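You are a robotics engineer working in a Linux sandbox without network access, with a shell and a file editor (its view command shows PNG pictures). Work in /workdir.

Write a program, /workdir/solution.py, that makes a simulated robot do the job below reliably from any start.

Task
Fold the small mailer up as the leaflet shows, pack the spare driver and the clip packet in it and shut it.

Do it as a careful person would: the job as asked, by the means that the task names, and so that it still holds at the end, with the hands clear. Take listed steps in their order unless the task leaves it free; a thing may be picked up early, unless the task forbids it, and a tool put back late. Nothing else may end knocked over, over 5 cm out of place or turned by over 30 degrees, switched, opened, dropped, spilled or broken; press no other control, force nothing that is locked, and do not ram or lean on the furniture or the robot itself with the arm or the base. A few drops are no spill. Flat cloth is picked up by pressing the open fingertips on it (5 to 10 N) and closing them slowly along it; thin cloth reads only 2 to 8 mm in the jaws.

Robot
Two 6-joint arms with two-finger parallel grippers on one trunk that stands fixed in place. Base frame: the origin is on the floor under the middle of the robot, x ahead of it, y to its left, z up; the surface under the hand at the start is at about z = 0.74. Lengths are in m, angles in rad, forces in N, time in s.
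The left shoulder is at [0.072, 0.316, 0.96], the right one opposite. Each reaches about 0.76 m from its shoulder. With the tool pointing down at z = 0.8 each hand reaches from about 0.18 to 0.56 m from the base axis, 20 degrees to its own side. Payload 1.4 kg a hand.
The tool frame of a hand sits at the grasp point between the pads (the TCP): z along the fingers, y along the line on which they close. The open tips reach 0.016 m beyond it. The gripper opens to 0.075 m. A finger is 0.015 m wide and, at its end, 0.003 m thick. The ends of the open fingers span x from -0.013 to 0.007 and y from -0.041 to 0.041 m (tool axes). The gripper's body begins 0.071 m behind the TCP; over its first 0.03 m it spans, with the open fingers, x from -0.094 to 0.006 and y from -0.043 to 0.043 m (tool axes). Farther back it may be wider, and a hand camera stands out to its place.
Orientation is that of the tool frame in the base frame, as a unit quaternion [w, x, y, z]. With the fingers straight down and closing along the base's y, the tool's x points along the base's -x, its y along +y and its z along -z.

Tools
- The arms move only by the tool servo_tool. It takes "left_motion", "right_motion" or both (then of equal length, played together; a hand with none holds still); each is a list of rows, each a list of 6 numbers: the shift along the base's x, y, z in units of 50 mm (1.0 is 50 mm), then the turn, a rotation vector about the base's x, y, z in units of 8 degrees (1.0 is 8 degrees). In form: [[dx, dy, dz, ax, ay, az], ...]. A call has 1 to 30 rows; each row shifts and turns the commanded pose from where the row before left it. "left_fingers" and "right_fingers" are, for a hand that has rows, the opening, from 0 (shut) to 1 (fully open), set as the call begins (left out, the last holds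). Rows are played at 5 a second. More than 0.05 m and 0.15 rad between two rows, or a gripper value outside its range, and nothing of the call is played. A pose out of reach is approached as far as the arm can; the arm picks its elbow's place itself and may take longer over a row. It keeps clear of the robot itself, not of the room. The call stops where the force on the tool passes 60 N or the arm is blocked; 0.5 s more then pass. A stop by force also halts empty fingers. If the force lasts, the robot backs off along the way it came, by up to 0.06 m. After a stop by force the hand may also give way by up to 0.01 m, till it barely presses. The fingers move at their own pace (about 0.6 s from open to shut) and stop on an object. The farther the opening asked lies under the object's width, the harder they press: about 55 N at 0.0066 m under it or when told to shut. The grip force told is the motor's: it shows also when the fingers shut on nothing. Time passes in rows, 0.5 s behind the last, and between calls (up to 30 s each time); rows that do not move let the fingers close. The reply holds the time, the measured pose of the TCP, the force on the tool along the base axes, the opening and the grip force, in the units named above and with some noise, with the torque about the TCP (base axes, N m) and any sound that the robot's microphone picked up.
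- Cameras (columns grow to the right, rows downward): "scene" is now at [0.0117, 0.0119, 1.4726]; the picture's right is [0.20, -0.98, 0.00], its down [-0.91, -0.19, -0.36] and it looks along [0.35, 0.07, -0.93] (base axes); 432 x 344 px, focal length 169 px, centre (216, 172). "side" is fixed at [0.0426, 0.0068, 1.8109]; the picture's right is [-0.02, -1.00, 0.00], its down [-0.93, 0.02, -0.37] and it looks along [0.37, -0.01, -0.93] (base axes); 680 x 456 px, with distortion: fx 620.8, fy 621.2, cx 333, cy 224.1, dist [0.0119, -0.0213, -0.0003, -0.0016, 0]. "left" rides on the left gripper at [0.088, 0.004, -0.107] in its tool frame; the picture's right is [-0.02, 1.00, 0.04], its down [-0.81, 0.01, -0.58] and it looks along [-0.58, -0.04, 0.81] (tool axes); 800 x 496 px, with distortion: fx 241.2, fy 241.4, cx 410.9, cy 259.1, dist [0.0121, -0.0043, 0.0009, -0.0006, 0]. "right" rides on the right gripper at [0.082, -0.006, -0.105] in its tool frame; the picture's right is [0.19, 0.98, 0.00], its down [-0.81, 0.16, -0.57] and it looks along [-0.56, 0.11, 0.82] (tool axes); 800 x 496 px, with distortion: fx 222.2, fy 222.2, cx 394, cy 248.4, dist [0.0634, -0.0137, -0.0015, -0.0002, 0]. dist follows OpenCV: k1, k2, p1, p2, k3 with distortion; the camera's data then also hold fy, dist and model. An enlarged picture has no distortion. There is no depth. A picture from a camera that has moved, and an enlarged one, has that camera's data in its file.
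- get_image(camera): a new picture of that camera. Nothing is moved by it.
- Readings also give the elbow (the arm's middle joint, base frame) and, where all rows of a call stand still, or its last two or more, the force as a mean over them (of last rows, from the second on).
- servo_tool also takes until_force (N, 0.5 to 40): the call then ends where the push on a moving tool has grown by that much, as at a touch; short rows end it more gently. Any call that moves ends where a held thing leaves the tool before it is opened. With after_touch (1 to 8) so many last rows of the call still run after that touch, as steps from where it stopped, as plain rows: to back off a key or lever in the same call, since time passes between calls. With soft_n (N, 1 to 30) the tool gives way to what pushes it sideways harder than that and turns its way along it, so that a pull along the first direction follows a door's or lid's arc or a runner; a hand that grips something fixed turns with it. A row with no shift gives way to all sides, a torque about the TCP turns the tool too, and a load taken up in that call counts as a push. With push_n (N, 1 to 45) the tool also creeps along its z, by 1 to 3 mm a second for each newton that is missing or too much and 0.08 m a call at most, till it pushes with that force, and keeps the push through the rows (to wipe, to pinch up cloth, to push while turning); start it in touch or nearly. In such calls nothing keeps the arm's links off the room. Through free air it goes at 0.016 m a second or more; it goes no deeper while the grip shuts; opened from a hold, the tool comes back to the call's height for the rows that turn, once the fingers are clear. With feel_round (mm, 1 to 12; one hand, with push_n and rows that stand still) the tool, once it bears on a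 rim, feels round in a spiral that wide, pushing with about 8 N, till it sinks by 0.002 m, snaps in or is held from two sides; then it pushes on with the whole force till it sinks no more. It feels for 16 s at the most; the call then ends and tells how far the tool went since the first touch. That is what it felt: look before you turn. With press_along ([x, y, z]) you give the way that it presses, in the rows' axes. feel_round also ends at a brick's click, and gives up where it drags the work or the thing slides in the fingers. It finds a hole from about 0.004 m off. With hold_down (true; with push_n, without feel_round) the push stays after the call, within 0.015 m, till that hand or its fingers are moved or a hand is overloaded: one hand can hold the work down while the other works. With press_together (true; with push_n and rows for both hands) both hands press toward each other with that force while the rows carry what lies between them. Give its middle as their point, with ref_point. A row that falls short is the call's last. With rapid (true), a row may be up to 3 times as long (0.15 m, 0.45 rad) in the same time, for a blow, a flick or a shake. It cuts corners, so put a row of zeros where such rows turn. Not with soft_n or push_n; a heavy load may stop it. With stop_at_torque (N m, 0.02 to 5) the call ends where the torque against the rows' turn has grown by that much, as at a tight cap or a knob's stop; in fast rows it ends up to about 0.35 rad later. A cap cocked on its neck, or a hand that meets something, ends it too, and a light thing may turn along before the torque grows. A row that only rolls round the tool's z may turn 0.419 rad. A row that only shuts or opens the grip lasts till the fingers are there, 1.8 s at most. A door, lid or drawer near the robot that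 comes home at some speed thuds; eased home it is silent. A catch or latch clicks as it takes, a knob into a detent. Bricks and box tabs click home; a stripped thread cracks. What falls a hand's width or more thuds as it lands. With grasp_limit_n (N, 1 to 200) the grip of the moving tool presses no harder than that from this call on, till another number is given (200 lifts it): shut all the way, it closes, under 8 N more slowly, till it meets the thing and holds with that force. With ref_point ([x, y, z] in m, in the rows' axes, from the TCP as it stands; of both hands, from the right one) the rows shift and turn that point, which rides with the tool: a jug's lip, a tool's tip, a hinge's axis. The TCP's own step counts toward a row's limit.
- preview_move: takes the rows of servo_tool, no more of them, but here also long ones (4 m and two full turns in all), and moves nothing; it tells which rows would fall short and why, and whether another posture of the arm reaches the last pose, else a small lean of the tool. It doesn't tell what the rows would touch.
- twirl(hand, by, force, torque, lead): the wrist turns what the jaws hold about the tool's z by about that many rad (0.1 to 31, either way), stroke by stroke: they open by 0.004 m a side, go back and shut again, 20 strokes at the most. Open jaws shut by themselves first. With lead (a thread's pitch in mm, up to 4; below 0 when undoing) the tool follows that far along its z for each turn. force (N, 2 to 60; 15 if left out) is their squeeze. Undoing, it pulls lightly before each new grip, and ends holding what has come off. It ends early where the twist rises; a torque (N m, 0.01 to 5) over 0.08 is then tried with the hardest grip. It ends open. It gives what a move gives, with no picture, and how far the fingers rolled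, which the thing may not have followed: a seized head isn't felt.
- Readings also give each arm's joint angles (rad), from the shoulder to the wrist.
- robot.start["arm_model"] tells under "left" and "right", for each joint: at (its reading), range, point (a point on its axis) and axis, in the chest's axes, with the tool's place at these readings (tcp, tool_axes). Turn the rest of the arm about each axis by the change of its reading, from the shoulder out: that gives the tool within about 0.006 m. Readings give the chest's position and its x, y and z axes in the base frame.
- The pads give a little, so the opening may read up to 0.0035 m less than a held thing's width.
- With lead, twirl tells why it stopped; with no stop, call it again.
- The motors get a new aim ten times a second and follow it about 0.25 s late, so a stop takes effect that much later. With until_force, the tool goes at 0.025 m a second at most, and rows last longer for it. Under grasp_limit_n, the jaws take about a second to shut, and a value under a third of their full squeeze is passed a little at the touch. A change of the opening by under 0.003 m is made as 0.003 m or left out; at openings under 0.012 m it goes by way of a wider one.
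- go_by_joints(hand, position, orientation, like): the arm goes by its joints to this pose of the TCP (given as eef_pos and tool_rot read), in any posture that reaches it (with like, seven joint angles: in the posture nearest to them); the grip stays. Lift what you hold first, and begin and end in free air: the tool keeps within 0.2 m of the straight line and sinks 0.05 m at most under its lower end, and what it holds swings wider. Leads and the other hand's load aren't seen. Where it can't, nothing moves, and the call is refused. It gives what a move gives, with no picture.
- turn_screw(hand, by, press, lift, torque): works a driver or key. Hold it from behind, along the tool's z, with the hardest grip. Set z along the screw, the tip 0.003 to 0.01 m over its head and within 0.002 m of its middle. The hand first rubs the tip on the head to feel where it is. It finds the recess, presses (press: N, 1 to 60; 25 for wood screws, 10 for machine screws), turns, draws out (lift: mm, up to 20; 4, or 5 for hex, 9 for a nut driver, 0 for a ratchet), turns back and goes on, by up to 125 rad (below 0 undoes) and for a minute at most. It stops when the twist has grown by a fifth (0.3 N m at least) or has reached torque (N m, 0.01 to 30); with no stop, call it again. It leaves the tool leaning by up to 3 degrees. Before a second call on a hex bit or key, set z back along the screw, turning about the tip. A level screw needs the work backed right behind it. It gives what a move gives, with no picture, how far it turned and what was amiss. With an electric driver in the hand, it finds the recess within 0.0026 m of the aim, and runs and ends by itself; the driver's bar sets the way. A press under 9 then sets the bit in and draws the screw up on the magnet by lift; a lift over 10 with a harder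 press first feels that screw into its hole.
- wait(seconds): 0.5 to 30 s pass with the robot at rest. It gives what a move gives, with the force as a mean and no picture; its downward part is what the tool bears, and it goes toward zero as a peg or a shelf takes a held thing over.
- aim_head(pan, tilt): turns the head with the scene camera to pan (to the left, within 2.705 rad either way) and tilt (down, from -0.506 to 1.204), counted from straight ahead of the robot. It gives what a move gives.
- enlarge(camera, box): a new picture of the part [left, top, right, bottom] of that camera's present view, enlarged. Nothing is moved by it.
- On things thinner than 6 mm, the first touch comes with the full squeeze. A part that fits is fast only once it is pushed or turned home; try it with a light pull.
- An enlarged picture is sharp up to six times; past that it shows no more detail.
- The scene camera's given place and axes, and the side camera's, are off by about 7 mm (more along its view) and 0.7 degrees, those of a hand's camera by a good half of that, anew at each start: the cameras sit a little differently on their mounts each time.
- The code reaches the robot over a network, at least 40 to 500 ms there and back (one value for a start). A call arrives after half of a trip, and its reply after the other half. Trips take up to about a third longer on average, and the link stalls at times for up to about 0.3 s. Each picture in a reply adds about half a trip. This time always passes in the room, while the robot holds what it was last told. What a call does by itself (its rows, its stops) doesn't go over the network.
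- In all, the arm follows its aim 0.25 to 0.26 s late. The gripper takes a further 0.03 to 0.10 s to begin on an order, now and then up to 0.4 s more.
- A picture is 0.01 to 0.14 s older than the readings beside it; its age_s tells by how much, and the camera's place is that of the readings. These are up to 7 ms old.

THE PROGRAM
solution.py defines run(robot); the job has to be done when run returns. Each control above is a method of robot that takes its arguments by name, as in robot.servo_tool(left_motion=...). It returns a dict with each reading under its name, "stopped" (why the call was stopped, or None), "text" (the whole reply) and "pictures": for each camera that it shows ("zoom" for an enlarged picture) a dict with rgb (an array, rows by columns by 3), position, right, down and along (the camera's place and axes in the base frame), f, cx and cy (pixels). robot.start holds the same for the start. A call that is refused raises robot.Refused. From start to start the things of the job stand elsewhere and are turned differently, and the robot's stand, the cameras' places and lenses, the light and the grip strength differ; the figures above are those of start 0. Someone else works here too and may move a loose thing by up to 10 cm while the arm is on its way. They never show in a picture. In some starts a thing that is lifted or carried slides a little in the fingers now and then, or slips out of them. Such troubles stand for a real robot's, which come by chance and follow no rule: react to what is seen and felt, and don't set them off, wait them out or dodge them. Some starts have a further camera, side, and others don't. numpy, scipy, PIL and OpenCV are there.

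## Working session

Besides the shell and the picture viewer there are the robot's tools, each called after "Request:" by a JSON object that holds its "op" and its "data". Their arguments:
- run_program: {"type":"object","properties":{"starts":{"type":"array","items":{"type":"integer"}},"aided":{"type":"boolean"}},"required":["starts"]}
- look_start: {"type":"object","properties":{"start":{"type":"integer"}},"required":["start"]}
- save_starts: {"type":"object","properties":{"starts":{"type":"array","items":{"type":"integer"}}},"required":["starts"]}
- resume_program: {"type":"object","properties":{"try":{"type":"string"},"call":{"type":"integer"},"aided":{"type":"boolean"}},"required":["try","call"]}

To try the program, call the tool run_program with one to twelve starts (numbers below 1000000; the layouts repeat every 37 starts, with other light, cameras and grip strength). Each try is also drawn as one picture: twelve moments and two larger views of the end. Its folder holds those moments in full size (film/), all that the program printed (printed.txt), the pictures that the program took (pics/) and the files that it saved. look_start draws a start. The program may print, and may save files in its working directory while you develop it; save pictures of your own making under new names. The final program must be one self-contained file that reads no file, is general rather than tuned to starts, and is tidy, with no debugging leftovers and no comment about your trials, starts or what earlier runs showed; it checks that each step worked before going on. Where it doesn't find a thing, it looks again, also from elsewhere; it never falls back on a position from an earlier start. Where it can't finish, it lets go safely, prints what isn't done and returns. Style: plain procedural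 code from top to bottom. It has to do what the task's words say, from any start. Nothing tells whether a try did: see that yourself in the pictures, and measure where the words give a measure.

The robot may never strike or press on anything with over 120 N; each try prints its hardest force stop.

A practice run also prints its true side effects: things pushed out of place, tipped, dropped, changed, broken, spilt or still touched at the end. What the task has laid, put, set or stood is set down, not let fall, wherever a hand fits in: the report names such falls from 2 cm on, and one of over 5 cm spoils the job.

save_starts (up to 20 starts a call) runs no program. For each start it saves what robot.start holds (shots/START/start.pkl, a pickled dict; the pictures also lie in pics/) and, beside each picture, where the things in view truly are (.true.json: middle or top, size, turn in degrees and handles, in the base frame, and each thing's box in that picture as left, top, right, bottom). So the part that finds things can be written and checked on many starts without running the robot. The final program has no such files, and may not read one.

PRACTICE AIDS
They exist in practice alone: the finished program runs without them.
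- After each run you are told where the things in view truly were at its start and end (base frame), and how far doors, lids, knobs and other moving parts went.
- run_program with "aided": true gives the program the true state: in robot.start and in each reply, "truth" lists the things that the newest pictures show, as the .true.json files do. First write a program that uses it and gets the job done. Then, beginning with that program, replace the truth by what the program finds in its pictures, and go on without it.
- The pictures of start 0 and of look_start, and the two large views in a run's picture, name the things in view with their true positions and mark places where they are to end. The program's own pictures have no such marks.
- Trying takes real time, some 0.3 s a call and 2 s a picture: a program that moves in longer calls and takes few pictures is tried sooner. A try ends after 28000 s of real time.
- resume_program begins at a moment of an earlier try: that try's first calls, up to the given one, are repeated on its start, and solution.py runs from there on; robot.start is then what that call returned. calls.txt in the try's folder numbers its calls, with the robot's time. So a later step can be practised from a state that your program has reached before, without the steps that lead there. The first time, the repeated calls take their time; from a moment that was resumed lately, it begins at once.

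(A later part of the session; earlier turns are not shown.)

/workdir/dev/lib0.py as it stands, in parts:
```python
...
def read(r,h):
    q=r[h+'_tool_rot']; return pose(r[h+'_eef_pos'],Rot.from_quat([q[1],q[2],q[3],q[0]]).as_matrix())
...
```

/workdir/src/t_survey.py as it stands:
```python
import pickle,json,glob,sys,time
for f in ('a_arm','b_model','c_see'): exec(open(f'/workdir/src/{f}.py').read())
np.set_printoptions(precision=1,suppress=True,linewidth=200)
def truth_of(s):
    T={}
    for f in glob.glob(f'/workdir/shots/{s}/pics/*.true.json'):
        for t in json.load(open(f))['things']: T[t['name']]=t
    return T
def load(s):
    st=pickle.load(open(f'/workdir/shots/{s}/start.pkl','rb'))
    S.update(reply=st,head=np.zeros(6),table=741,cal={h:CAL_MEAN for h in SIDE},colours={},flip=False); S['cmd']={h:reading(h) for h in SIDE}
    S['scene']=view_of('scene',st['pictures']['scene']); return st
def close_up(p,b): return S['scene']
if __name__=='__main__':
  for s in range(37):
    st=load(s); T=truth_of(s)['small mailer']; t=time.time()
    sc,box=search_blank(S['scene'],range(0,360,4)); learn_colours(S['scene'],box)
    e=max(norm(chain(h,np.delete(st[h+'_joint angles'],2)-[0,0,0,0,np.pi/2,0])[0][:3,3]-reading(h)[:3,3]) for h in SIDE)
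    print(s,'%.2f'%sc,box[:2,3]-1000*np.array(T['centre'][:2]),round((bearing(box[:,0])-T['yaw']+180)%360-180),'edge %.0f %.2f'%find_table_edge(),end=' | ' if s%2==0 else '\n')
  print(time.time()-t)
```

```bash
cd /workdir && cat src/g_main.py && cat src/x_dev.py && cat src/mk.py && cat dev/b.sh dev/s.sh
```

```text
# ---------------------------------------------------------------- the job

def perform(step):
    """Do a step, or let go if it is cut short, and bring the hands back to their sides."""
    for action in (step, stand_by, stand_by):
        try:
            action()
            if action is stand_by:
                return
        except (InterruptedError, S['robot'].Refused):
            let_go()
    raise RuntimeError("the hands can't be drawn back")


def work_through(failure, *stages):
    """Each stage is a step and a test of its result. Always do the step after the last result that shows."""
    tries, S['try'] = [0] * len(stages), 0
    while True:
        k = max([k + 1 for k, (_, done) in enumerate(stages) if done()], default=0)
        if k == len(stages):
            return
        if tries[k] == 4:
            raise RuntimeError(failure)
        S['try'] = tries[k]
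        tries[k] += 1
        perform(stages[k][0])
        look()


def folded(angle, *names):
    return lambda: all(S['folds'][name] >= angle for name in names)


def stands(wall):
    return lambda: S['folds'][wall] >= 86 - 2 * S['try']


def in_place():
    off = inv(working_place(-90)) @ S['box']
    return norm(off[:2, 3]) < 20 and abs(bearing(off[:, 0])) < 8


def side_started():
    return on_panel(own('inner'), S['folds'], [-208 * SIDE[who(L)], 0, 0])[0][2] > 7


def side_rolled():
    outer, top, inner = (S['folds'][own(name)] for name in ('outer', 'top', 'inner'))
    return outer > 80 and outer + top + inner > 255


def clear_table():
    for name in (DRIVER, PACKET):
        find_item(name)
    for name in (DRIVER, PACKET) * 6:
        if not is_parked(name):
            stand_by(WIDE, 180)
            perform(lambda: park(name))
            find_item(DRIVER)
            find_item(PACKET)
    if not (is_parked(DRIVER) and is_parked(PACKET)):
        raise RuntimeError('there is no room to fold the mailer')


def place_blank():
    yaw = 0 if S['box'][0, 0] > 0 else 180
    slide_to(turning_place(), None, 50)
    slide_to(turning_place(), yaw, 60)
    slide_to(apply(working_place(yaw), MIDDLE), yaw, 8)


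def fold_box():
    S['flip'] = S['box'][0, 0] < 0
    work_through("the back wall doesn't stay up", (start_tuck, folded(8, 'tuck')),
                 (start_back_wall, folded(18, 'back')), (fold_back_wall, stands('back')))
    work_through("the front wall doesn't stay up", (start_front_wall, folded(6, 'front')),
                 (fold_front_wall, stands('front')))
    work_through("the mailer can't be turned", (lambda: carry_mailer(working_place(-90)), in_place))
    for S['flip'] in (False, True):
        work_through("a side can't be lifted", (start_side, side_started))
    for S['flip'] in (False, True):
        work_through("the ears don't stay in", (fold_ears, folded(79, own('front ear'), own('back ear'))))
    for S['flip'] in (True, False):
        creased = folded(30, own('top'))
        work_through("a side wall doesn't lock", (start_side, side_started), (raise_side, folded(18, own('outer'))),
                     (crease_side, creased), (straighten_walls, lambda: creased() and folded(83, 'front', 'back')()),
                     (roll_side, side_rolled), (regrip_side, lambda: side_rolled() and who(L) in S['locked']))


def pack_box():
    for name in (DRIVER, PACKET):
        find_item(name)
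        for _ in range(6):
            if is_packed(name):
                break
            perform(lambda: pack(name) if handy_grip(S['items'][name]) else park(name))
            look()
            find_item(name)
        else:
            raise RuntimeError(f"the {name} can't be packed")


def shut_box():
    S['flip'] = False
    work_through("the tuck doesn't stay folded", (fold_tuck, folded(80, 'tuck')))
    work_through("the wings don't stay folded", (fold_wings, folded(88, 'left wing', 'right wing')))
    S['flip'] = False
    work_through("the lid doesn't stay shut", (shut_lid, folded(86, 'lid')))


def run(robot):
    S.update(robot=robot, reply=robot.start, clicks=0, flip=False, table=741, head=np.zeros(6), rounds=[],
             cal=dict.fromkeys(SIDE, CAL_MEAN), trims=dict.fromkeys(SIDE, 0), tips={L: [], R: []},
             colours={}, items={}, folds=dict.fromkeys(PANELS, 0), changed=[], locked=set())
    S['cmd'] = {h: reading(h) for h in SIDE}
    left_to_do = 'folded, packed and shut'
    try:
        stand_by(WIDE, 180)
        call('aim_head', pan=0, tilt=1.0)
        find_blank()
        calibrate_roughly()
        stand_by(WIDE, 180)
        S['edge'] = find_table_edge()
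        clear_table()
        place_blank()
        calibrate_closely()
        fold_box()
        left_to_do = 'packed and shut'
        pack_box()
        left_to_do = 'shut'
        shut_box()
    except (RuntimeError, InterruptedError, robot.Refused) as trouble:
        let_go()
        print(f'The mailer is not {left_to_do}: {trouble}.')


# ================================================================ development aids
import sys, time, pickle, base64, zlib, traceback
np.set_printoptions(precision=1, suppress=True, linewidth=250)
D = dict(n=0, A={}, shown={}, stage=0, G=None, things={}, looks=[], jaws={L: 75, R: 75})
DRY = globals().get('DRY', False)
def log(*a):
    with open('log.txt', 'a') as f: print(*a, file=f)
TN = {'front wall': 'front', 'back wall': 'back', 'lid': 'lid', 'tuck flap': 'tuck'}
for w in SIDE:
    TN.update({f'{w} {a}': f'{w} {b}' for a, b in (('front ear',) * 2, ('back ear',) * 2, ('outer wall', 'outer'), ('wall top', 'top'), ('inner wall', 'inner'), ('lid wing', 'wing'))})
def short(k): return k.replace('left ', 'L').replace('right ', 'R').replace('front ear', 'fe').replace('back ear', 'be')
def eat(r):
    if 'truth' not in r: return
    t = {x['name'].replace('small mailer ', '').replace('small ', ''): x for x in r['truth']}
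    D['things'].update(t); D['A'].update({TN[k]: x['now'] for k, x in t.items() if 'now' in x})
    if 'mailer' not in t: return
    m = t['mailer']; P = [(0, 0)]; Q = [m['centre'][:2]]; D['tilt'] = m['tilt']
    for k, v in t.items():
        if 'pivot' in v and (PANELS[TN[k]][0] == 'floor' or any(TN.get(j) == PANELS[TN[k]][0] for j in t)) and TN[k][-4:] not in ('wing', 'tuck'):
            P.append(apply(panel_pose(TN[k], D['A']), np.add([*PANELS[TN[k]][1], 0], [0, 81 * ('back ear' in k) - 81 * ('front ear' in k), 0]))[:2] / 1000); Q.append(v['pivot'][:2])
    P = np.array(P) @ [1, 1j]; Q = np.array(Q) @ [1, 1j]
    z = np.sum((Q - Q.mean()) * np.conj(P - P.mean())) + .003 * np.exp(1j * np.radians(m['yaw'])); z /= abs(z); c = (Q.mean() - z * P.mean()) * 1000
    D['B'] = frame([c.real, c.imag, D.setdefault('tz', m['centre'][2] * 1000)], rz=np.degrees(np.angle(z)))
def box_error():
    E = inv(S['box']) @ (D['B'] if D['G'] is None else D['G'] @ D['B'])
    return np.r_[E[:2, 3], bearing(E[:, 0])]
def ints(v): return '(' + ' '.join('%.0f' % x for x in v) + ')'
_call = call
def call(name, **args):
    try: r = _call(name, **args)
    except S['robot'].Refused as e:
        log('! REFUSED', name, str(e)[:200]); raise
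    D['n'] += 1; eat(r)
    for l in r['text'].split('\n'):
        if name not in ('enlarge', 'get_image') and not l.startswith(('left_', 'right_', 'chest', 'head', 'clock', 'taken', 'stops so', 'left joints allow', 'right joints allow')): log('! TEXT', D['n'], caller(), l[:140])
    return r
def caller():
    f = sys._getframe(1)
    while f.f_code.co_name in ('call', 'play', 'go', 'act', 'act_both', 'push_flap', 'carry', 'check'): f = f.f_back
    return f'{f.f_code.co_name}+{f.f_lineno - f.f_code.co_firstlineno}'
_go = go
def go(paths, jaws=None, **k):
    D['jaws'].update(jaws or {})
    if DRY: check(paths)
    try: _go(paths, jaws, **k)
    finally:
        if 'box' in S and not DRY:
            out = []
            for h, p in paths.items():
                w = np.reshape(p, (-1, 4, 6))[-1]; Bi = inv(S['box']); at_ = apply(Bi @ hand_pose(h) @ inv(w[:, :4]), w[:3, 5])
                out.append(f"{h[0]}{ints(at_)}e{ints(at_ - apply(Bi, w[:3, 5]))}F{ints(np.array(S['reply'].get(h + '_mean force', S['reply'][h + '_force'])) @ S['box'][:3, :3])}g{gap(h):.1f}")
            if 'B' in D:
                e = box_error()
                if abs(e).max() > 1.5 or D['tilt']: out.append('box' + ints([*e, D['tilt']]))
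                ch = {k: v for k, v in D['A'].items() if abs(v - D['shown'].get(k, 0)) > 1.5}; D['shown'].update(ch)
                out += [f'{short(k)}={v:.0f}' for k, v in ch.items()]
            log('.', D['n'], caller(), *out)
_perform = perform
def perform(step):
    D['before'] = dict(S['folds']); D['step'] = step.__name__
    def wrapped():
        try: step()
        except (InterruptedError, S['robot'].Refused) as e:
            log('! CUT', D['n'], step.__name__, str(e)[:100]); raise
    log('>', D['n'], step.__name__, 'flip' * bool(S['flip']), S.get('try') or ''); _perform(wrapped)
_look = globals().get('look')
def look():
    if DRY: return
    rec = dict(n=D['n'], step=D['step'], S=pickle.loads(pickle.dumps({k: S[k] for k in ('box', 'folds', 'changed', 'colours', 'table', 'edge', 'flip')})))
    D['views'] = []; t = time.time()
    if USE_TRUTH:
        close_up(apply(S['box'], np.concatenate([apply(panel_pose(n, S['folds']), np.c_[p[3], 0 * p[3][:, 0]]) for n, p in PANELS.items()])), 40); photo(L); photo(R)
        S['box'] = D['G'] @ D['B']; S['folds'].update(D['A']); S['changed'] = []
    else: _look()
    rec['views'] = [dict(v, rgb=None) for v in D['views']]
    msg = ['=', D['n'], D['step'], 'moved' + ints(np.r_[(inv(rec['S']['box']) @ S['box'])[:2, 3], bearing((inv(rec['S']['box']) @ S['box'])[:, 0])])]
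    if 'B' in D:
        rec.update(A=dict(D['A']), B=D['G'] @ D['B'], tilt=D['tilt'])
        if abs(box_error()).max() > 1 or D['tilt']: msg += ['err', box_error(), 'tilt', D['tilt']]
    for k, v in S['folds'].items():
        tv = D['A'].get(k, v)
        if abs(v - D['before'][k]) > 3 or abs(tv - v) > 4: msg.append(f'{short(k)}={v:.0f}' + (f'/{tv:.0f}' if abs(tv - v) > 2 else ''))
    log(*msg); D['looks'].append(rec); pickle.dump(D['looks'], open('looks.pkl', 'wb'))
_view_of = view_of
def view_of(camera, picture):
    v = _view_of(camera, picture); v['sum'] = int(picture['rgb'].sum(dtype=np.int64)); D.setdefault('views', []).append(v); D['views'] = D['views'][-6:]; return v
_spot = spot_item
def spot_item(name, view, area):
    ok = _spot(name, view, area); t = D['things'].get(name)
    D.setdefault('spots', []).append(dict(name=name, view=dict(view, rgb=None), area=area, truth=t, S={k: S[k] for k in ('colours', 'table')})); pickle.dump(D['spots'], open('spots.pkl', 'wb'))
    if ok: log('- item', D['n'], name, view['camera'], ints([*S['items'][name][:2, 3], bearing(S['items'][name][:, 0])]), t and 'err' + ints([*(S['items'][name][:2, 3] - 1000 * np.array(t['centre'][:2])), (bearing(S['items'][name][:, 0]) - t['yaw'] + 90) % 180 - 90, t['tilt']]))
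    return ok
_drag = slide_blank
def slide_blank(shift, turn):
    log('- drag from', ints([*apply(S['box'], MIDDLE)[:2], bearing(S['box'][:, 0])]), 'by', ints([*shift[:2], turn])); _drag(shift, turn)
_calibrate = calibrate
def calibrate(sightings):
    t = time.time(); _calibrate(sightings); D['G'] = None
    log('- cal', D['n'], ''.join(s['camera'][0] for s in sightings), [len(v) for v in S['tips'].values()], '%.0fs' % (time.time() - t), *(['err', box_error(), 'z %.1f' % (S['table'] - D['tz'])] if 'B' in D else []))
    if 'B' in D and len(S['rounds']) > 1: D['G'] = S['box'] @ inv(D['B'])
def staged(f):
    def g(*a):
        D['stage'] += 1
        if D['stage'] < D.get('from', 0): return
        if D['stage'] > STOP: raise SystemExit
        if not DRY:
            st = {k: v for k, v in S.items() if k not in ('robot', 'reply', 'tips')}; st['scene'] = dict(S['scene'], rgb=S['scene']['rgb'][..., :0])
            pickle.dump((st, {k: v for k, v in D.items() if k not in ('looks', 'views', 'spots')}), open(f"stage{D['stage']}.pkl", 'wb'))
        log('# stage', D['stage'], 'call', D['n'], 't=%.0f' % S['reply']['clock']); f(*a)
    return g
work_through, pack_box = staged(work_through), staged(pack_box)
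_run = run
def run(robot):
    t = time.time()
    try:
        if RESUME:
            st, d = pickle.loads(zlib.decompress(base64.b64decode(RESUME))); S.update({'locked': set(), **st}, robot=robot, reply=robot.start); D.update(d); D['from'] = D['stage']; D['stage'] = 0
            call('wait', seconds=.5)
            fold_box(); pack_box(); shut_box()
        else:
            eat(robot.start); _run(robot)
    except SystemExit: pass
    except Exception: log('! ' + traceback.format_exc()[-700:])
    log('# end', D['n'], 't=%.0f' % S['reply']['clock'], 'real %.0f' % (time.time() - t), 'cpu %.0f' % time.process_time())
# usage: mk.py [truth] [stop=N] [resume=RUN:STAGE] | final
import sys,glob,base64,zlib,pickle
a=dict((x.split('=')+[1])[:2] for x in sys.argv[1:])
s=''.join(open(f).read() for f in sorted(glob.glob('/workdir/src/[a-g]_*.py')))
if 'final' not in a:
    res=None
    if 'resume' in a:
        r,st,k=a['resume'].split(':'); d='/workdir/runs/%03d_start%s'%(int(r),st); b=open(f'{d}/stage{k}.pkl','rb').read()
        res=base64.b64encode(zlib.compress(b)).decode(); print(d,'call',pickle.loads(b)[1]['n'])
    s+=open('/workdir/src/x_dev.py').read()+f"USE_TRUTH={'truth' in a}\nSTOP={a.get('stop',99)}\nRESUME={res!r}\n"
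    if 'extra' in a: s+=open(f"/workdir/src/{a['extra']}.py").read()
open('/workdir/solution.py','w').write(s); compile(s,'s','exec')
# b.sh RUN START: brief summary on few lines
cd /workdir; f=runs/$(printf %03d $1)_start$2/log.txt
echo "[$2]" $(grep "^- drag" $f | sed 's/- drag from //; s/ by.*//') 
grep '^[=!]\|^# end\|Error' $f | grep -v 'let_go+\|heard: click' | sed -E 's/moved\(-?[0-2] -?[0-2] -?[0-2]\) ?//; s/^= //; s/approached as far as the arm can//; s/; the commanded.*//' | cut -c1-${W:-130} | tr '\n' '|'; echo
# s.sh RUN START [FROM TO]: summary, or the moves between two calls
cd /workdir; f=runs/$(printf %03d $1)_start$2/log.txt
if [ -z "$3" ]; then grep -v '^[.>]\|stops so far\|let_go+' $f | grep -v "${X:-zzz}" | cut -c1-${W:-150}; else awk -v a=$3 -v b=$4 '{n=($2+0>0)?$2:$3} n+0>=a&&n+0<=b' $f | sed 's/^\. //' | cut -c1-${W:-150}; fi
```

```bash
cd /workdir && cat src/f_folds.py
```

```text
# ---------------------------------------------------------------- the front and back wall

def expect(angles):
    """Note the folds that a step should leave; the next look checks them."""
    S['folds'].update(angles)
    S['changed'] += list(angles)


def pry(role, crease, out, camera, span, angle, side_lean=0):
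    """Start a flap that lies flat: one finger stands at its crease, the other grips its edge and tilts it up."""
    out = np.array(out)
    s = np.sign(out @ [sin(camera), -cos(camera)])

    def way(tilt, z, down=0, inward=0, slack=0):
        lean = (3 - tilt) * out + side_lean * np.array([cos(camera), sin(camera)])
        bears = crease + (.3 * span * out if tilt < 1 else 0 * out)
        return loaded(at([*crease, z], camera, *lean, -s * (span + slack) / 2), [*(-inward * out), -down], [*bears, z])

    approach(role, way(0, 90), jaws=span + 11)
    act(role, way(0, 10))
    act(role, [way(0, 1), way(0, 1, 5)], step=6)
    act(role, way(0, 1, 5), jaws=span, still=1)
    act(role, [way(0, 1, 17), way(0, 1, 34)], step=15)
    act(role, way(0, 1, 34, 4), jaws=0, grip=12, still=3)
    for k in (2, 4, 6, 8):
        act(role, [way(angle * n / 8, 1, 34, 4) for n in (k - 1, k)], step=10)
    wait(2)
    act(role, way(angle, 1, 17), jaws=span + 12, grip=200)
    act(role, [way(angle, 1, slack=12), way(angle - 5, 25, slack=12), way(3, 80)], step=20)


def start_tuck():
    expect({'tuck': 21})
    pry(L, (-20, 205), (0, 1), 180, 55.7, 39, 8)


def start_back_wall():
    """Slide a finger under the raised tuck and the lid, and lift them until the back crease gives."""
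    def fork(p, lean, force=(0, 0, 0)):
        return at(p, 180, 0, lean, 37.5, force)

    def under(angle, force):
        point, push = on_panel('back', {'back': angle}, [20, 178, -CARD])
        return fork(point, np.interp(angle, [15, 75], [69, 38]), push * force)

    expect({'back': 35, 'lid': 0, 'tuck': S['folds']['tuck']})
    floor = at([60, 10, 2], 180, 0, -40, -2)
    hold_down(R, floor, 18)
    approach(L, fork([20, 300, 60], 60), jaws=75)
    act(L, fork([20, 272, 8], 69))
    act(L, [fork([20, 235, 3], 69), fork([20, 200, 4], 69, [0, -1, 0]), fork([20, 180, 6], 69, [0, -1.5, .5])], step=12)
    act(L, [under(a, 1.5) for a in np.arange(7.5, 76, 7.5)], step=15)
    wait(3)
    act(L, [under(a, 0) for a in (60, 45, 33)] + [fork([20, 244, 123], 60)], step=25)
    ease_off(R, floor, 18)


def overfold(role, way, s):
    """Push a wall on until it will spring back to upright, and give the crease time to set."""
    for force in range(8, 23, 2):
        _, y, z = fingertip(role)
        angle = bearing([s * y - 51.5, z]) + 1
        if angle > 150.5 + 2 * S['try']:
            break
        act(role, way(angle + 4, force), step=12, still=2)
    wait(5)
    act(role, [way(a, 0) for a in (145, 130, 110, 90, 70, 55)], jaws=5, step=20)


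def fold_back_wall():
    def way(angle, force):
        radius = np.interp(angle, [40, 90, 130], [105, 60, 54])
        point, push = on_panel('back', {'back': angle}, [40, 51.5 + radius, -2.5])
        return at(point, 180, 0, np.interp(angle, [90, 145], [62, 45]), -2, push * force * 50 / radius)

    expect({'back': 90, 'left back ear': -28, 'right back ear': -28})
    front = at([55, -90, 2], 170, 0, -56, -2)
    hold_down(R, front, 11, 70)
    act(R, loaded(front, [0, 2, -11]))
    approach(L, at([40, 290, 70], 180, 0, 62), jaws=0)
    act(L, [at([40, 260, 60], 180, 0, 62), way(25, 0)])
    act(L, [way(a - 2, a / 30) for a in range(30, 141, 10)] + [way(140, 5)], step=15)
    overfold(L, way, 1)
    ease_off(R, front, 11)
    act(L, at([20, 200, 120], 180, 0, 40))


def start_front_wall():
    expect({'front': 13})
    pry(R, (40, -47), (0, -1), 180, 62.4, 34, 10)


def fold_front_wall():
    def way(angle, force):
        point, push = on_panel('front', {'front': angle}, [48, -96.5, -2.5])
        return at(point, 180, np.interp(angle, [60, 120], [0, 11]),
                  np.interp(angle, [15, 45, 120, 160], [-54, -62, -58, -43]), 2, push * force)

    expect({'front': 90, 'back': 80, 'left front ear': -28, 'right front ear': -28})
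    approach(L, at([-190, 160, 140], 180, -10, 0), jaws=0)
    act(L, [at([-170, -10, 100], 180, -22, -5), at([-25, 3, 50], 180, -24, -7)])
    hold_down(L, at([-15, 15, 2], 180, -24, -7), 32, 25)
    approach(R, at([48, -190, 70], 180, 0, -50), jaws=0)
    act(R, [at([48, -130, 3], 180, 0, -54), at([48, -105, 1], 180, 0, -54)], step=15)
    act(R, [way(a, np.interp(a, [25, 40, 110, 140], [3, 4.6, 4.7, 5.5])) for a in np.linspace(16, 140, 14)], step=12)
    overfold(R, way, -1)
    act(R, at([30, -150, 80], 180, 0, -50), step=20)
    upright = at([-15, 15, 2], 180, -24, 2)
    act(L, [pressed(upright, force) for force in (20, 12, 3)], jaws=6, step=15)
    act(L, [pressed(upright, -3), at([-25, 5, 30], 180, -24, -5)], step=12)
    act(L, [at([-170, -10, 100], 180, -22, -5), at([-190, 160, 140], 180, -10, 0)])


def carry_mailer(goal):
    """Take the mailer by its front wall and slide it to the goal."""
    way, start = at([-66, -53, 36], 180, -25, 0), S['box']
    approach(L, at([-190, 100, 140], 180, -10, 0), jaws=40)
    act(L, [at([-170, -40, 110], 180, -22, 0), raised(way, 50), way])
    act(L, way, jaws=0, grip=15, still=4)
    if gap(who(L)) > .8:
        change = inv(start) @ goal
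        go({who(L): [start @ frame(t * change[:3, 3], rz=t * bearing(change[:, 0])) @ inv(start) @ placed(way)
                     for t in np.linspace(0, 1, 17)[1:]]}, still=1)
        S['box'] = goal
    act(L, way, jaws=40, grip=200, still=1)
    act(L, [raised(way, 60), at([-190, -60, 130], 190, -20, 0)])


# ---------------------------------------------------------------- the sides

EAR_ANGLES = (-40, 0, 45, 90, 135)
EAR_POSTURES = {  # the camera's bearing and the wrist's leans at those angles of the ear
    'front': ((210, -5, -38), (200, -15, -38), (220, -35, -30), (255, -48, -18), (265, -55, -13)),
    'back': ((243, -52, 2), (243, -53, 7), (245, -55, 8), (270, -55, -22), (270, -55, -30))}
BESIDE = at([-190, -30, 120], 270, -20, -20)
FLOOR_HOLD = at([38, 0, 2], 345, 25, -20)


def start_side():
    expect({own('inner'): 18})
    pry(L, (-142, -22), (-1, 0), 270, 66.7, 38, 15)


def fold_ear(wall, s):
    ear = f'left {wall} ear'

    def way(angle, force):
        folds = {wall: np.interp(angle, [-50, 0, 90, 135], [82, 87, 87, 84]), ear: angle}
        point, push = on_panel(ear, folds, [-119.8, s * 62.5, -5])
        return at(point, *[np.interp(angle, EAR_ANGLES, v) for v in zip(*EAR_POSTURES[wall])], force=push * force)

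    expect({own(wall + ' ear'): 87})
    entry = (210, -10, -30) if s < 0 else (260, -52, -5)
    act(L, [at([x, s * y, z], *entry) for x, y, z in ((-160, 90, 40), (-135, 102, 25), (-110, 98, 12))])
    act(L, [way(a, 1.5) for a in range(-30, 136, 15)], step=12)
    act(L, way(147 + 4 * s + 4 * S['try'], 2 + .3 * S['try']), step=12)
    wait(5)
    act(L, [way(a, 0) for a in (130, 110, 85, 65)] + [at([-160, 0, 40], 270, -50, -15)], step=20)


def fold_ears():
    floor = at([25, 0, 2], 0, 25, -12)
    hold_down(R, floor, 18)
    approach(L, at([-170, -110, 110], 240, -25, -25), jaws=0)
    for wall, s in (('front', -1), ('back', 1)):
        if S['folds'][own(wall + ' ear')] < 81:
            fold_ear(wall, s)
    ease_off(R, floor, 18)


def raise_side():
    def way(x, z, lean, force=0):
        return at([x, -22, z], 270, -lean, 0, 2, np.array([.5, 0, .8]) * force)

    expect({own('outer'): 35, own('inner'): 20})
    hold_down(R, FLOOR_HOLD, 18)
    approach(L, way(-250, 50, 40), jaws=0)
    act(L, way(-230, 4, 54))
    act(L, way(-204, 1, 54), step=12)
    arc = (-198, 15, 56), (-187, 35, 60), (-172, 55, 62), (-152, 75, 62), (-125, 90, 62), (-95, 97, 55)
    act(L, [way(*point, 1) for point in arc], step=10)
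    wait(4)
    act(L, [way(-125, 90, 55), way(-200, 55, 65)])
    ease_off(R, FLOOR_HOLD, 18)


def crease_side():
    """Pinch the side at the top of its outer wall and bend it there, so that it will roll at both creases."""
    def way(outer, slope, off=0):
        point, _ = on_panel('left outer', {'left outer': outer}, [-146.4, -15, 0])
        return frame(point, ry=slope - 90) @ at([0, 0, off], 270, 0, -28)

    outer = S['folds'][own('outer')]
    slope = outer + S['folds'][own('top')] + S['folds'][own('inner')]
    expect({own('outer'): 32, own('top'): 45, own('inner'): 15})
    approach(L, way(outer, slope - 20, 90), jaws=36)
    act(L, way(outer, slope, 80))
    act(L, way(outer, slope), step=15)
    act(L, way(outer, slope), jaws=0, still=2)
    act(L, [way(33, 70), way(30, 85), way(24, 100), way(17, 113)], step=8)
    wait(6)
    act(L, [way(24, 100), way(32, 90)], step=8)
    act(L, way(32, 90), jaws=30, still=1)
    act(L, [way(32, 88, 80), BESIDE])


def straighten_walls():
    """Nudge the front and back wall upright, so that their ears lie low enough for the side to roll over."""
    def behind_wing(angle, x=-114, force=0):
        return at(on_panel('back', {'back': angle}, [x, 168, -7])[0], 270, -55, -15, force=[0, -force, 0])

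    def before_front(x, y, force=0):
        return at([x, y, 45], 180, -25, -20, force=[0, force, 0])

    hold_down(R, FLOOR_HOLD, 18)
    if S['folds']['back'] < 85:
        expect({'back': 90})
        approach(L, at([-220, 0, 110], 270, -45, -15), jaws=0)
        act(L, [behind_wing(52, -170), behind_wing(52)])
        act(L, [behind_wing(70), behind_wing(93, force=1 + .5 * S['try'])], step=15)
        act(L, [behind_wing(72), behind_wing(72, -220)])
    if S['folds']['front'] < 85:
        expect({'front': 88})
        approach(L, at([-220, -90, 100], 225, -25, -20), jaws=0)
        act(L, [before_front(-150, -100), before_front(-70, -100), before_front(-70, -75)])
        act(L, [before_front(-70, -58), before_front(-70, -55, 1.5 + S['try'])], step=8)
        act(L, [before_front(-70, -100), before_front(-150, -100)])
    ease_off(R, FLOOR_HOLD, 18)


def astride_side(x, z, lean, span=44, force=(0, 0, 0)):
    """Waypoint with the outer fingertip at x and z, and the force at the inner one."""
    way = frame([x, -4, z], ry=-lean) @ at([0, 0, 0], 270, 0, -28, span / 2)
    return loaded(way, force, apply(way, [0, -span / 2, TIP]))


def roll_side():
    """Stand the outer wall up with one finger while the other rolls the inner wall over the ears."""
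    way = astride_side
    hold_down(R, FLOOR_HOLD, 18)
    approach(L, way(-200, 100, 40), jaws=44)
    act(L, [way(-175, 20, 66), way(-135, 12, 68), way(-124, 21, 66, force=(.5, 0, .5)),
            way(-110, 35, 60, force=(1, 0, 0))], step=12)
    act(L, [way(-89, 40, 50, force=(2, 0, 0)), way(-89, 40, 30, force=(2, 0, 0)),
            way(-89, 38, 22, force=(1.5, 0, -2))], step=8)
    act(L, [way(-89, 30, 16, force=(1.5, 0, -2)), way(-89, 24, 12, force=(1.5, 0, -3)),
            way(-89.5, 7, 7, force=(1, 0, -3))], step=8)
    lock_side()


def regrip_side():
    hold_down(R, FLOOR_HOLD, 18)
    approach(L, pose([0, -20, 0]) @ astride_side(-98, 90, 6, 32), jaws=32)
    act(L, astride_side(-98, 10, 3, 32), step=15)
    lock_side()


def lock_side():
    """Squeeze the rolled wall, rocking so that its tab rides over the floor, then push the tab into its slot."""
    way, clicks = astride_side, S['clicks']
    expect({own('outer'): 90, own('top'): 81, own('inner'): 98})
    act(L, way(-89.5, 7, 1, 32, (.5, 0, -1)), jaws=32, still=1)
    act(L, way(-89.8, 11, -1, 26), jaws=0, grip=30, still=3)
    for lean in (9, 0, 8, 0, 7, 0):
        span = gap(who(L))
        if span < 9.3 and lean:
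            break
        act(L, way(-89.8, 11, lean, max(span - 6, 9.6)), jaws=0, grip=30 if span > 15 else 50, turn_step=3, still=1)
    for lean, grip, force in ((-7, 50, 20), (-7, 25, 24), (-4, 12, 24), (0, 12, 2)):
        act(L, way(-89.8, 9, lean, 9.6, (0, 0, -force)), jaws=0, grip=grip, step=20, turn_step=4, still=2)
    act(L, way(-90, 10, 6, 10), jaws=55, grip=200, still=2)
    act(L, pose([0, -20, 0]) @ way(-90, 90, 10, 10))
    ease_off(R, FLOOR_HOLD, 18)
    ridge = at([-83, -3, 62], 200, -10, -25)
    act(L, raised(ridge, 30), jaws=0)
    act(L, [raised(ridge, 6), ridge, pressed(ridge, 6), pressed(ridge, 14 + 4 * S['try'])], step=8, still=2)
    act(L, [pressed(ridge, 4), raised(ridge, 10), raised(ridge, 40)], step=15)
    if S['clicks'] > clicks:
        S['locked'].add(who(L))


# ---------------------------------------------------------------- the lid

LID_GRIP = mirrored(at([-52, 51.5, 105], 0, -55, 0))
WING_PINCH = at([-47, 50, 105], 0, -55, 0)
TUCK_ANGLES = (10, 45, 90, 135, 170)
TUCK_POSTURES = (290, -70, -20), (290, -55, -12), (280, -40, -20), (270, -30, -45), (260, -25, -55)


def grip_lid():
    """Pinch the upright lid from the side, and bring the mailer back to its place by it."""
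    approach(R, at([210, 0, 170], 230, 40, -10), jaws=40)
    act(R, drawn(LID_GRIP, 120))
    act(R, LID_GRIP, step=20)
    act(R, LID_GRIP, jaws=0, still=2)
    S['box'] = working_place(-90)
    act(R, LID_GRIP, step=10, still=2)


def release_lid():
    act(R, LID_GRIP, jaws=40, still=1)
    act(R, drawn(LID_GRIP, 130))


def push_flap(path, **args):
    """Push a flap of the lid while the hand that holds the lid takes up the force."""
    act(L, path, other=[loaded(LID_GRIP, -way[:3, 4], way[:3, 5]) for way in path], **args)


def sweep_flap(way, angles, force):
    """Push a flap through these angles, the harder the more the fingertip lags. Returns the force at the end."""
    for first in range(0, len(angles), 3):
        path = [way(angle, force) for angle in angles[first:first + 3]]
        push_flap(path, step=12)
        lag = shortfall(who(L), placed(path[-1])) @ placed(path[-1])[:3, 4] / force
        force = np.clip(force + .15 * (lag - 2), 3, 9)
    return force


def fold_tuck():
    def way(angle, force, off=4):
        point, push = on_panel('tuck', {'back': 90, 'tuck': angle}, [-20, 244, -off])
        return at(point, *[np.interp(angle, TUCK_ANGLES, v) for v in zip(*TUCK_POSTURES)], force=push * force)

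    expect({'tuck': 93})
    above = at([-140, 0, 230], 280, -55, -20)
    grip_lid()
    approach(L, above, jaws=0)
    act(L, raised(way(5, 0, 12), 45))
    act(L, way(5, 0, 12), step=20)
    sweep_flap(way, [*range(10, 171, 10), 172 + 3 * S['try']], 4.5 + S['try'])
    wait(5)
    push_flap([way(a, 0) for a in range(160, 59, -20)], step=20)
    act(L, above)
    release_lid()


def pinch_wing():
    """Sweep a wing round with one finger and pinch it flat against the lid."""
    def way(angle, force, jaws=75, off=4):
        point, push = on_panel('left wing', {'back': 90, 'left wing': angle}, [-107, 156.5, -off])
        return at(point, 0, -55, 0, jaws / 2 + 1.5, push * force)

    approach(L, drawn(way(0, 0, off=15), 70), jaws=75)
    act(L, way(0, 0, off=15), step=20)
    force = sweep_flap(way, range(10, 151, 10), 3.5)
    for jaws in (60, 45, 30, 15):
        push_flap([way(150 + (75 - jaws) / 4, force, jaws)], jaws=jaws)
    act(L, pose([0, -1.5, 0]) @ WING_PINCH, jaws=0, other=LID_GRIP, still=2)
    wait(4)


def with_lid(way, angle):
    """A waypoint on the upright lid, carried along as the lid swings to an angle."""
    return panel_pose('lid', {'back': 90, 'lid': angle}) @ inv(panel_pose('lid', {'back': 90})) @ way


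def fold_wings():
    """Fold both wings, and while both hands pinch them, bend the lid's own crease."""
    expect({'lid': 24, 'left wing': 103, 'right wing': 103})
    S['flip'] = False
    grip_lid()
    pinch_wing()
    release_lid()
    S['flip'] = True
    pinch_wing()
    act_both([pressed(with_lid(WING_PINCH, a), 3) for a in range(9, 55, 9)], step=12)
    wait(5)
    act_both([with_lid(WING_PINCH, a) for a in (45, 35, 24)], step=12)
    clear = with_lid(pose([0, -28, 0]) @ WING_PINCH, 24)
    act_both(clear, jaws=75, step=10, still=1)
    act_both(drawn(clear, 90), step=12)


def shut_lid():
    """Set the fingers astride the fold of lid and tuck, steer the tuck in behind the front wall and press."""
    def way(angle, jaws, force=0, tilt=None):
        point, _ = on_panel('lid', {'back': 90, 'lid': angle}, [0, 180, -CARD])
        tilt = np.interp(angle, [25, 60], [2, 24]) if tilt is None else tilt
        astride = frame(point, rx=tilt) @ at([0, 0, 0], 180, -15, 0, jaws / 2)
        return loaded(astride, [0, 0, -force], apply(astride, [0, 0, TIP]))

    start = S['folds']['lid'] + S['folds']['back'] - 90
    expect({'lid': 91, 'tuck': 94})
    approach(L, at([-140, -10, 180], 200, -30, -5), jaws=44)
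    act(L, raised(way(start, 44), 40))
    act(L, way(start, 44, .5), step=15)
    act(L, [way(a, 44, 1.3) for a in np.linspace(start, max(start, 50), 4)[1:]], step=10, still=1)
    act(L, way(52, 34, 2.5), jaws=34, still=1)
    act(L, [way(a, 34, 3) for a in (58, 64, 72)], step=6, still=1)
    for force in (4, 5, 6, 8):
        if fingertip(L)[2] < way(72, 34)[2, 5] + 2:
            break
        act(L, way(72, 34, force), still=1)
    for jaws, tilt in ((39, 14), (50, 5), (75, 5)):
        act(L, way(74, jaws, 2.5, tilt), jaws=jaws)
    act(L, [way(a, 75, force, 5) for a, force in ((80, 3), (90, 3), (91, 8), (91, 14))], step=8, still=2)
    wait(5)
    act(L, [way(90, 75, 4, 5), way(88, 75, 0, 5), raised(way(88, 75, 0, 5), 100)], step=12)
```

```bash
cd /workdir && grep -n "drag from" runs/077_start22/log.txt | head -4; grep "slide_blank" runs/077_start22/log.txt | head -26 | cut -c3-150; ls runs | tail -22 | tr '\n' ' '
```

```text
34:- drag from (347 221 -129) by (42 -123 0)
49:- drag from (387 113 -128) by (35 -113 0)
64:- drag from (422 16 -127) by (0 -15 -52)
79:- drag from (479 -50 -141) by (-57 50 -39)
50 slide_blank+13 l(-150 -73 34)e(-0 -2 1)F(3 -1 1)g0.0 r(96 219 36)e(2 -0 2)F(8 -1 2)g0.0
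51 slide_blank+14 l(-152 -72 -2)e(-3 -1 -1)F(0 -1 7)g0.0 r(99 219 -1)e(4 0 0)F(6 -2 4)g0.0
52 slide_blank+15 l(-149 -66 -2)e(-29 -29 -1)F(-5 -6 7)g0.0 r(98 219 -0)e(36 32 1)F(6 5 8)g0.0
53 slide_blank+19 l(-140 -51 -3)e(-32 -33 -1)F(-1 -7 6)g0.0 r(98 219 -0)e(24 14 1)F(-5 3 7)g0.0 box(4 6 -1 0)
54 slide_blank+19 l(-129 -33 -3)e(-32 -35 -1)F(-4 -9 8)g0.0 r(100 224 -1)e(8 -13 1)F(-2 -1 5)g0.0 box(15 22 -1 0)
55 slide_blank+19 l(-119 -15 -3)e(-34 -38 -1)F(-5 -9 8)g0.0 r(108 244 -1)e(-2 -29 1)F(-8 -2 4)g0.0 box(23 40 -2 0)
56 slide_blank+19 l(-105 5 -3)e(-33 -38 -1)F(-6 -8 8)g0.0 r(117 269 -2)e(-0 -29 -0)F(-1 -5 4)g0.0 box(33 62 -1 0)
57 slide_blank+19 l(-91 24 -3)e(-30 -39 -2)F(-4 -9 9)g0.0 r(124 291 -2)e(-3 -27 -1)F(-4 -2 3)g0.0 box(46 84 0 0)
58 slide_blank+19 l(-81 36 -3)e(-29 -46 -1)F(-7 -7 9)g0.0 r(132 305 -2)e(-9 -29 -1)F(-5 -2 3)g0.0 box(55 97 1 0)
59 slide_blank+19 l(-81 36 -3)e(-27 -52 -2)F(-4 -9 9)g0.0 r(131 305 -2)e(-10 -27 -1)F(-5 -2 3)g0.0 box(55 98 1 0)
60 slide_blank+19 l(-79 38 -3)e(-24 -56 -2)F(-4 -10 8)g0.0 r(132 307 -2)e(-10 -23 -1)F(-5 -1 5)g0.0 box(56 100 1 0)
61 slide_blank+21 l(-80 38 30)e(0 -1 -3)F(-2 2 -2)g0.0 r(166 328 31)e(2 -2 -2)F(-3 1 -2)g0.0 box(59 102 1 0)
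65 slide_blank+13 l(-150 -71 34)e(-1 -0 1)F(-0 0 1)g0.0 r(94 220 37)e(-1 1 3)F(-1 2 0)g0.0 box(-0 2 0 0)
66 slide_blank+14 l(-152 -73 -3)e(-2 -2 -1)F(1 -1 4)g0.0 r(99 221 -2)e(4 1 -1)F(-2 1 6)g0.0 box(-0 2 0 0)
67 slide_blank+15 l(-147 -69 -3)e(-28 -33 -1)F(-4 -6 7)g0.0 r(97 218 -2)e(35 30 -0)F(5 3 5)g0.0 box(-0 2 0 0)
68 slide_blank+19 l(-142 -64 -3)e(-34 -44 -2)F(-7 -8 10)g0.0 r(98 218 -2)e(24 15 -0)F(-0 3 6)g0.0 box(-0 2 0 0)
69 slide_blank+19 l(-125 -42 -3)e(-30 -48 -2)F(-4 -8 8)g0.0 r(99 221 -2)e(9 -12 -0)F(-1 -2 5)g0.0 box(13 15 -1 0)
70 slide_blank+19 l(-113 -25 -3)e(-27 -52 -2)F(-3 -9 9)g0.0 r(107 240 -3)e(-1 -28 -1)F(1 -6 3)g0.0 box(24 33 -1 0)
71 slide_blank+19 l(-103 -7 -3)e(-24 -55 -2)F(-4 -9 7)g0.0 r(115 263 -3)e(0 -27 -2)F(1 -5 4)g0.0 box(33 53 0 0)
72 slide_blank+19 l(-92 10 -3)e(-22 -57 -1)F(-7 -6 10)g0.0 r(122 281 -3)e(-3 -26 -2)F(-2 -2 3)g0.0 box(42 71 0 0)
73 slide_blank+19 l(-85 24 -3)e(-24 -62 -2)F(-3 -12 9)g0.0 r(132 298 -4)e(-5 -24 -2)F(4 -9 3)g0.0 box(49 85 0 0)
74 slide_blank+19 l(-83 28 -3)e(-22 -62 -2)F(-3 -9 9)g0.0 r(132 299 -3)e(-7 -22 -2)F(-4 0 3)g0.0 box(51 90 0 0)
75 slide_blank+19 l(-83 28 -3)e(-21 -63 -2)F(-4 -8 8)g0.0 r(132 299 -3)e(-9 -19 -2)F(-5 -1 4)g0.0 box(51 90 0 0)
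76 slide_blank+21 l(-82 26 30)e(1 -1 -3)F(0 -1 -1)g0.0 r(161 315 33)e(-0 -1 -1)F(-4 4 -1)g0.0 box(55 89 1 0)
80 slide_blank+13 l(-151 -70 37)e(-1 1 2)F(1 -3 2)g0.0 r(94 222 37)e(-1 3 3)F(5 -5 -0)g0.0 box(-0 2 0 0)
81 slide_blank+14 l(-149 -77 0)e(1 -7 -0)F(1 -2 8)g0.0 r(98 219 -3)e(3 0 -2)F(3 -2 6)g0.0 box(-0 2 0 0)
069_start22 069_start25 069_start3 069_start7 070_start1 071_start1 072_start1 072_start2 072_start22 072_start25 072_start3 072_start7 073_start25 074_start25 075_start25 076_start1 076_start2 076_start22 076_start36 076_start7 077_start22 077_start7 
```

```bash
cd /workdir && cat src/t_lay.py src/t_park.py; grep "calibrate_" runs/077_start22/log.txt | sed 's/.*)e/e/; s/g7.*//' | tr '\n' ' '
```

```text
# layouts cache: LAY[s] = (box, edge, items)
import glob,pickle,os,time
for f in sorted(glob.glob('/workdir/src/[a-g]_*.py')): exec(open(f).read())
np.set_printoptions(precision=1,suppress=True,linewidth=200)
if not os.path.exists('/workdir/src/lay.pkl'):
    src=open('/workdir/src/t_survey.py').read(); exec(src[:src.index('if __name__')]); LAY={}
    for s in range(37):
        st=load(s); T=truth_of(s); sc,S['box']=search_blank(S['scene'],range(0,360,4)); learn_colours(S['scene'],S['box'])
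        LAY[s]=(S['box'],find_table_edge(),{n:frame([*(1000*np.array(T[n]['centre'][:2])),741],rz=T[n]['yaw']) for n in SIZES})
    pickle.dump(LAY,open('/workdir/src/lay.pkl','wb'))
LAY=pickle.load(open('/workdir/src/lay.pkl','rb'))
S.update(table=741,cal={h:CAL_MEAN for h in SIDE},flip=False,folds=dict.fromkeys(PANELS,0))
def use(s): S['box'],S['edge'],it=LAY[s]; S['items']=dict(it)
exec(open('/workdir/src/t_lay.py').read()); import sys
END=pickle.load(open('/workdir/src/ends.pkl','rb')); END[24]=100; END[27]=-80
photo=colours_at=lambda *a:None
def table_mask(top):
    a,b=S['edge']; return abs(apply(inv(frame([a,0,741],rz=-np.degrees(np.arctan(b)))),map_points())[...,1]-END[s])<600
def take(h,name,grip): out.append(f'{h[0]}{np.degrees(np.arccos(-grip[2,2])):.0f}')
carry=put_down=swing_to=go=lambda *a,**k:0
shortfall=lambda *a:np.zeros(3)
perform=lambda f:f()
find_blank=lambda:0
_cp=clasp_blank
def clasp_blank(poses):
    p=_cp(poses)
    if p: S['box']=poses[-1]; out.append('s%.0f'%np.degrees(np.arcsin(p[L][0][2,0]*-1)))
    return p
rng=np.random.default_rng(int(sys.argv[1])) if len(sys.argv)>1 else None
for s in range(37):
    use(s); out=[s]
    if rng:
        for n in SIZES: a=rng.uniform(0,360); S['items'][n]=pose([80*cos(a),80*sin(a),0])@S['items'][n]
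    try:
        for n in list(SIZES)*2:
            if not is_parked(n): park(n)
        if not rng: place_blank()
    except RuntimeError as e: out.append(f'FAIL {e} {S["items"][n][:2,3]} {bearing(S["items"][n][:,0]):.0f} {apply(S["box"],MIDDLE)} {bearing(S["box"][:,0]):.0f}')
    if not rng or 'FAIL' in str(out): print(*out,end=' | ')
e(-0 0 1)F(0 -1 0) e(1 2 0)F(1 -2 1) e(-0 1 -1)F(-1 1 -0) e(1 1 0)F(2 -1 0) e(-2 1 1)F(3 -1 0) e(-0 -0 -2)F(-1 0 0) e(0 -3 2)F(1 -1 -0) e(-0 -1 2)F(-3 3 -1) e(-2 1 3)F(-0 1 1) e(1 0 2)F(1 0 0) e(0 -1 -0)F(-1 -0 0) e(-0 -0 2)F(1 -0 -1) e(-0 -1 0)F(1 -1 -0) e(3 3 0)F(0 -0 0) e(0 3 1)F(-1 0 0) e(0 1 3)F(-0 0 0) e(3 2 -1)F(0 1 0) e(1 2 -2)F(3 3 -1) e(1 0 1)F(0 0 1) e(1 2 1)F(0 0 0) 
```

```bash
cd /workdir && for s in 25 7; do grep "slide_blank\|drag from" runs/072_start$s/log.txt | grep -v "+1[23] " | head -22 | sed 's/g0.0//g; s/slide_blank//' | cut -c3-130; done
```

```text
drag from (518 165 17) by (-29 -127 0)
76 +10 l(-2 284 36)e(-2 1 -0)F(-2 -1 1) r(1 -126 39)e(1 -3 3)F(-9 -1 0) box(-0 5 1 0)
77 +11 l(-3 284 1)e(-3 1 0)F(-2 2 6) r(-4 -125 4)e(-4 -2 3)F(6 1 2) box(-0 5 1 0)
80 +15 l(-62 156 1)e(16 25 0)F(2 10 7) r(-67 -216 4)e(2 15 3)F(2 -0 3) box(-39 -99 4 0)
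81 +17 l(-66 170 33)e(-1 -0 -3)F(0 -1 -3) r(-67 -234 32)e(-2 1 -4)F(0 0 -1) box(-40 -105 4 0)
drag from (509 48 20) by (-29 -48 0)
85 +10 l(-0 283 37)e(-0 -0 1)F(0 -0 1) r(-1 -126 39)e(-1 -3 3)F(-7 0 1) box(1 4 1 0)
86 +11 l(-6 284 1)e(-6 1 1)F(0 1 5) r(-3 -125 4)e(-3 -2 3)F(4 -2 3) box(1 4 1 0)
89 +15 l(-50 222 4)e(-13 -30 3)F(2 -2 -1) r(-50 -129 4)e(-2 32 3)F(2 2 2) box(0 12 0 0)
90 +17 l(-46 247 33)e(-2 -1 -3)F(1 -0 -1) r(-46 -158 32)e(-2 0 -4)F(-1 1 -2) box(-0 13 0 0)
drag from (505 56 20) by (-25 -56 0)
94 +10 l(2 283 38)e(2 -0 2)F(3 -1 0) r(0 -125 38)e(0 -2 2)F(-5 -1 -0) box(1 4 0 0)
95 +11 l(-5 285 1)e(-5 2 0)F(-3 2 5) r(-4 -126 3)e(-4 -3 2)F(-4 -1 6) box(1 4 0 0)
98 +15 l(-40 225 1)e(15 22 -0)F(3 9 4) r(-45 -147 4)e(4 14 3)F(3 -1 2) box(-27 -32 2 0)
99 +17 l(-44 238 34)e(-1 -1 -2)F(-1 -1 -2) r(-45 -166 32)e(-3 1 -4)F(1 0 -1) box(-32 -38 3 0)
drag from (486 5 23) by (-28 -25 -23)
103 +10 l(1 282 37)e(1 -1 2)F(-1 1 1) r(-2 -126 38)e(-2 -3 3)F(-9 1 2) box(1 4 1 0)
104 +11 l(-2 287 -0)e(-2 4 -0)F(-1 1 8) r(-4 -126 2)e(-4 -3 2)F(-3 1 3) box(1 4 1 0)
107 +15 l(27 247 -2)e(-44 29 -1)F(-5 9 7) r(-94 -101 3)e(11 4 4)F(5 -3 1) box(-49 2 -21 0)
108 +17 l(52 253 32)e(-2 -0 -3)F(3 -2 -2) r(-103 -120 33)e(-2 2 -2)F(4 -1 -1) box(-49 0 -22 0)
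```

```bash
cd /workdir; n=$(grep "^# stage 10" runs/077_start22/log.txt | awk '{print $5}'); bash dev/s.sh 77 22 $n $((n+34)) | grep -v "let_go\|stand_by" | cut -c1-130
```

```text
= 610 roll_side moved(-1 0 -0) Lbe=89 Louter=90 Ltop=83 Linner=96
- item 612 spare driver scene (238 449 142) err(-4 -1 -0 0)
> 612 <lambda>  
613 take+3 l(-447 -177 74)e(-0 0 1)F(-0 0 1)g74.7
- item 614 spare driver left (240 450 142) err(-2 -0 -0 0)
615 take+9 l(-448 -176 25)e(-1 -0 2)F(-1 -1 1)g74.7
616 take+11 l(-447 -175 -2)e(-0 -0 1)F(-0 1 2)g74.7
617 take+12 l(-448 -176 -2)e(-1 -1 1)F(0 0 0)g45.0
618 take+13 l(-446 -178 26)e(1 -3 -1)F(3 -1 0)g27.0
619 pack+9 l(-232 -25 101)e(-2 -3 1)F(-2 -4 1)g0.0
! CUT 619 <lambda> the jaws are empty
= 629 <lambda> moved(0 0 -0)
- item 631 spare driver scene (235 445 142) err(-3 -1 -0 0)
> 631 <lambda>  
632 take+3 l(-444 -177 77)e(-1 2 3)F(0 -0 1)g75.0
- item 633 spare driver left (237 446 142) err(-1 0 -0 0)
634 take+9 l(-445 -178 26)e(-1 1 3)F(-0 -0 0)g75.0
635 take+11 l(-444 -179 -2)e(-1 0 2)F(1 -1 4)g74.7
636 take+12 l(-445 -178 -2)e(-2 1 2)F(0 -0 2)g49.9
637 take+13 l(-442 -181 25)e(1 -2 -1)F(0 -2 -1)g32.5
638 pack+9 l(-231 -23 101)e(-1 -1 1)F(-1 -2 -0)g0.0
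! CUT 638 <lambda> the jaws are empty
```

```bash
cd /workdir && cat > /tmp/e.py <<'EOF'
exec(open('/workdir/src/ed.py').read())
f='e_items'
import inspect
print(open('/workdir/src/ed.py').read())
EOF
python3 /tmp/e.py
```

```text
def sub(f, *pairs):
    f='/workdir/src/'+f; s=open(f).read()
    for a,b in zip(pairs[::2],pairs[1::2]):
        assert s.count(a)==1,(s.count(a),a[:60]); s=s.replace(a,b)
    open(f,'w').write(s)
def cut(f, start, end, new):
    f='/workdir/src/'+f; s=open(f).read(); assert s.count(start)==1,start
    i=s.index(start); j=s.index(end,i+1) if end else len(s); open(f,'w').write(s[:i]+new+s[j:])
```

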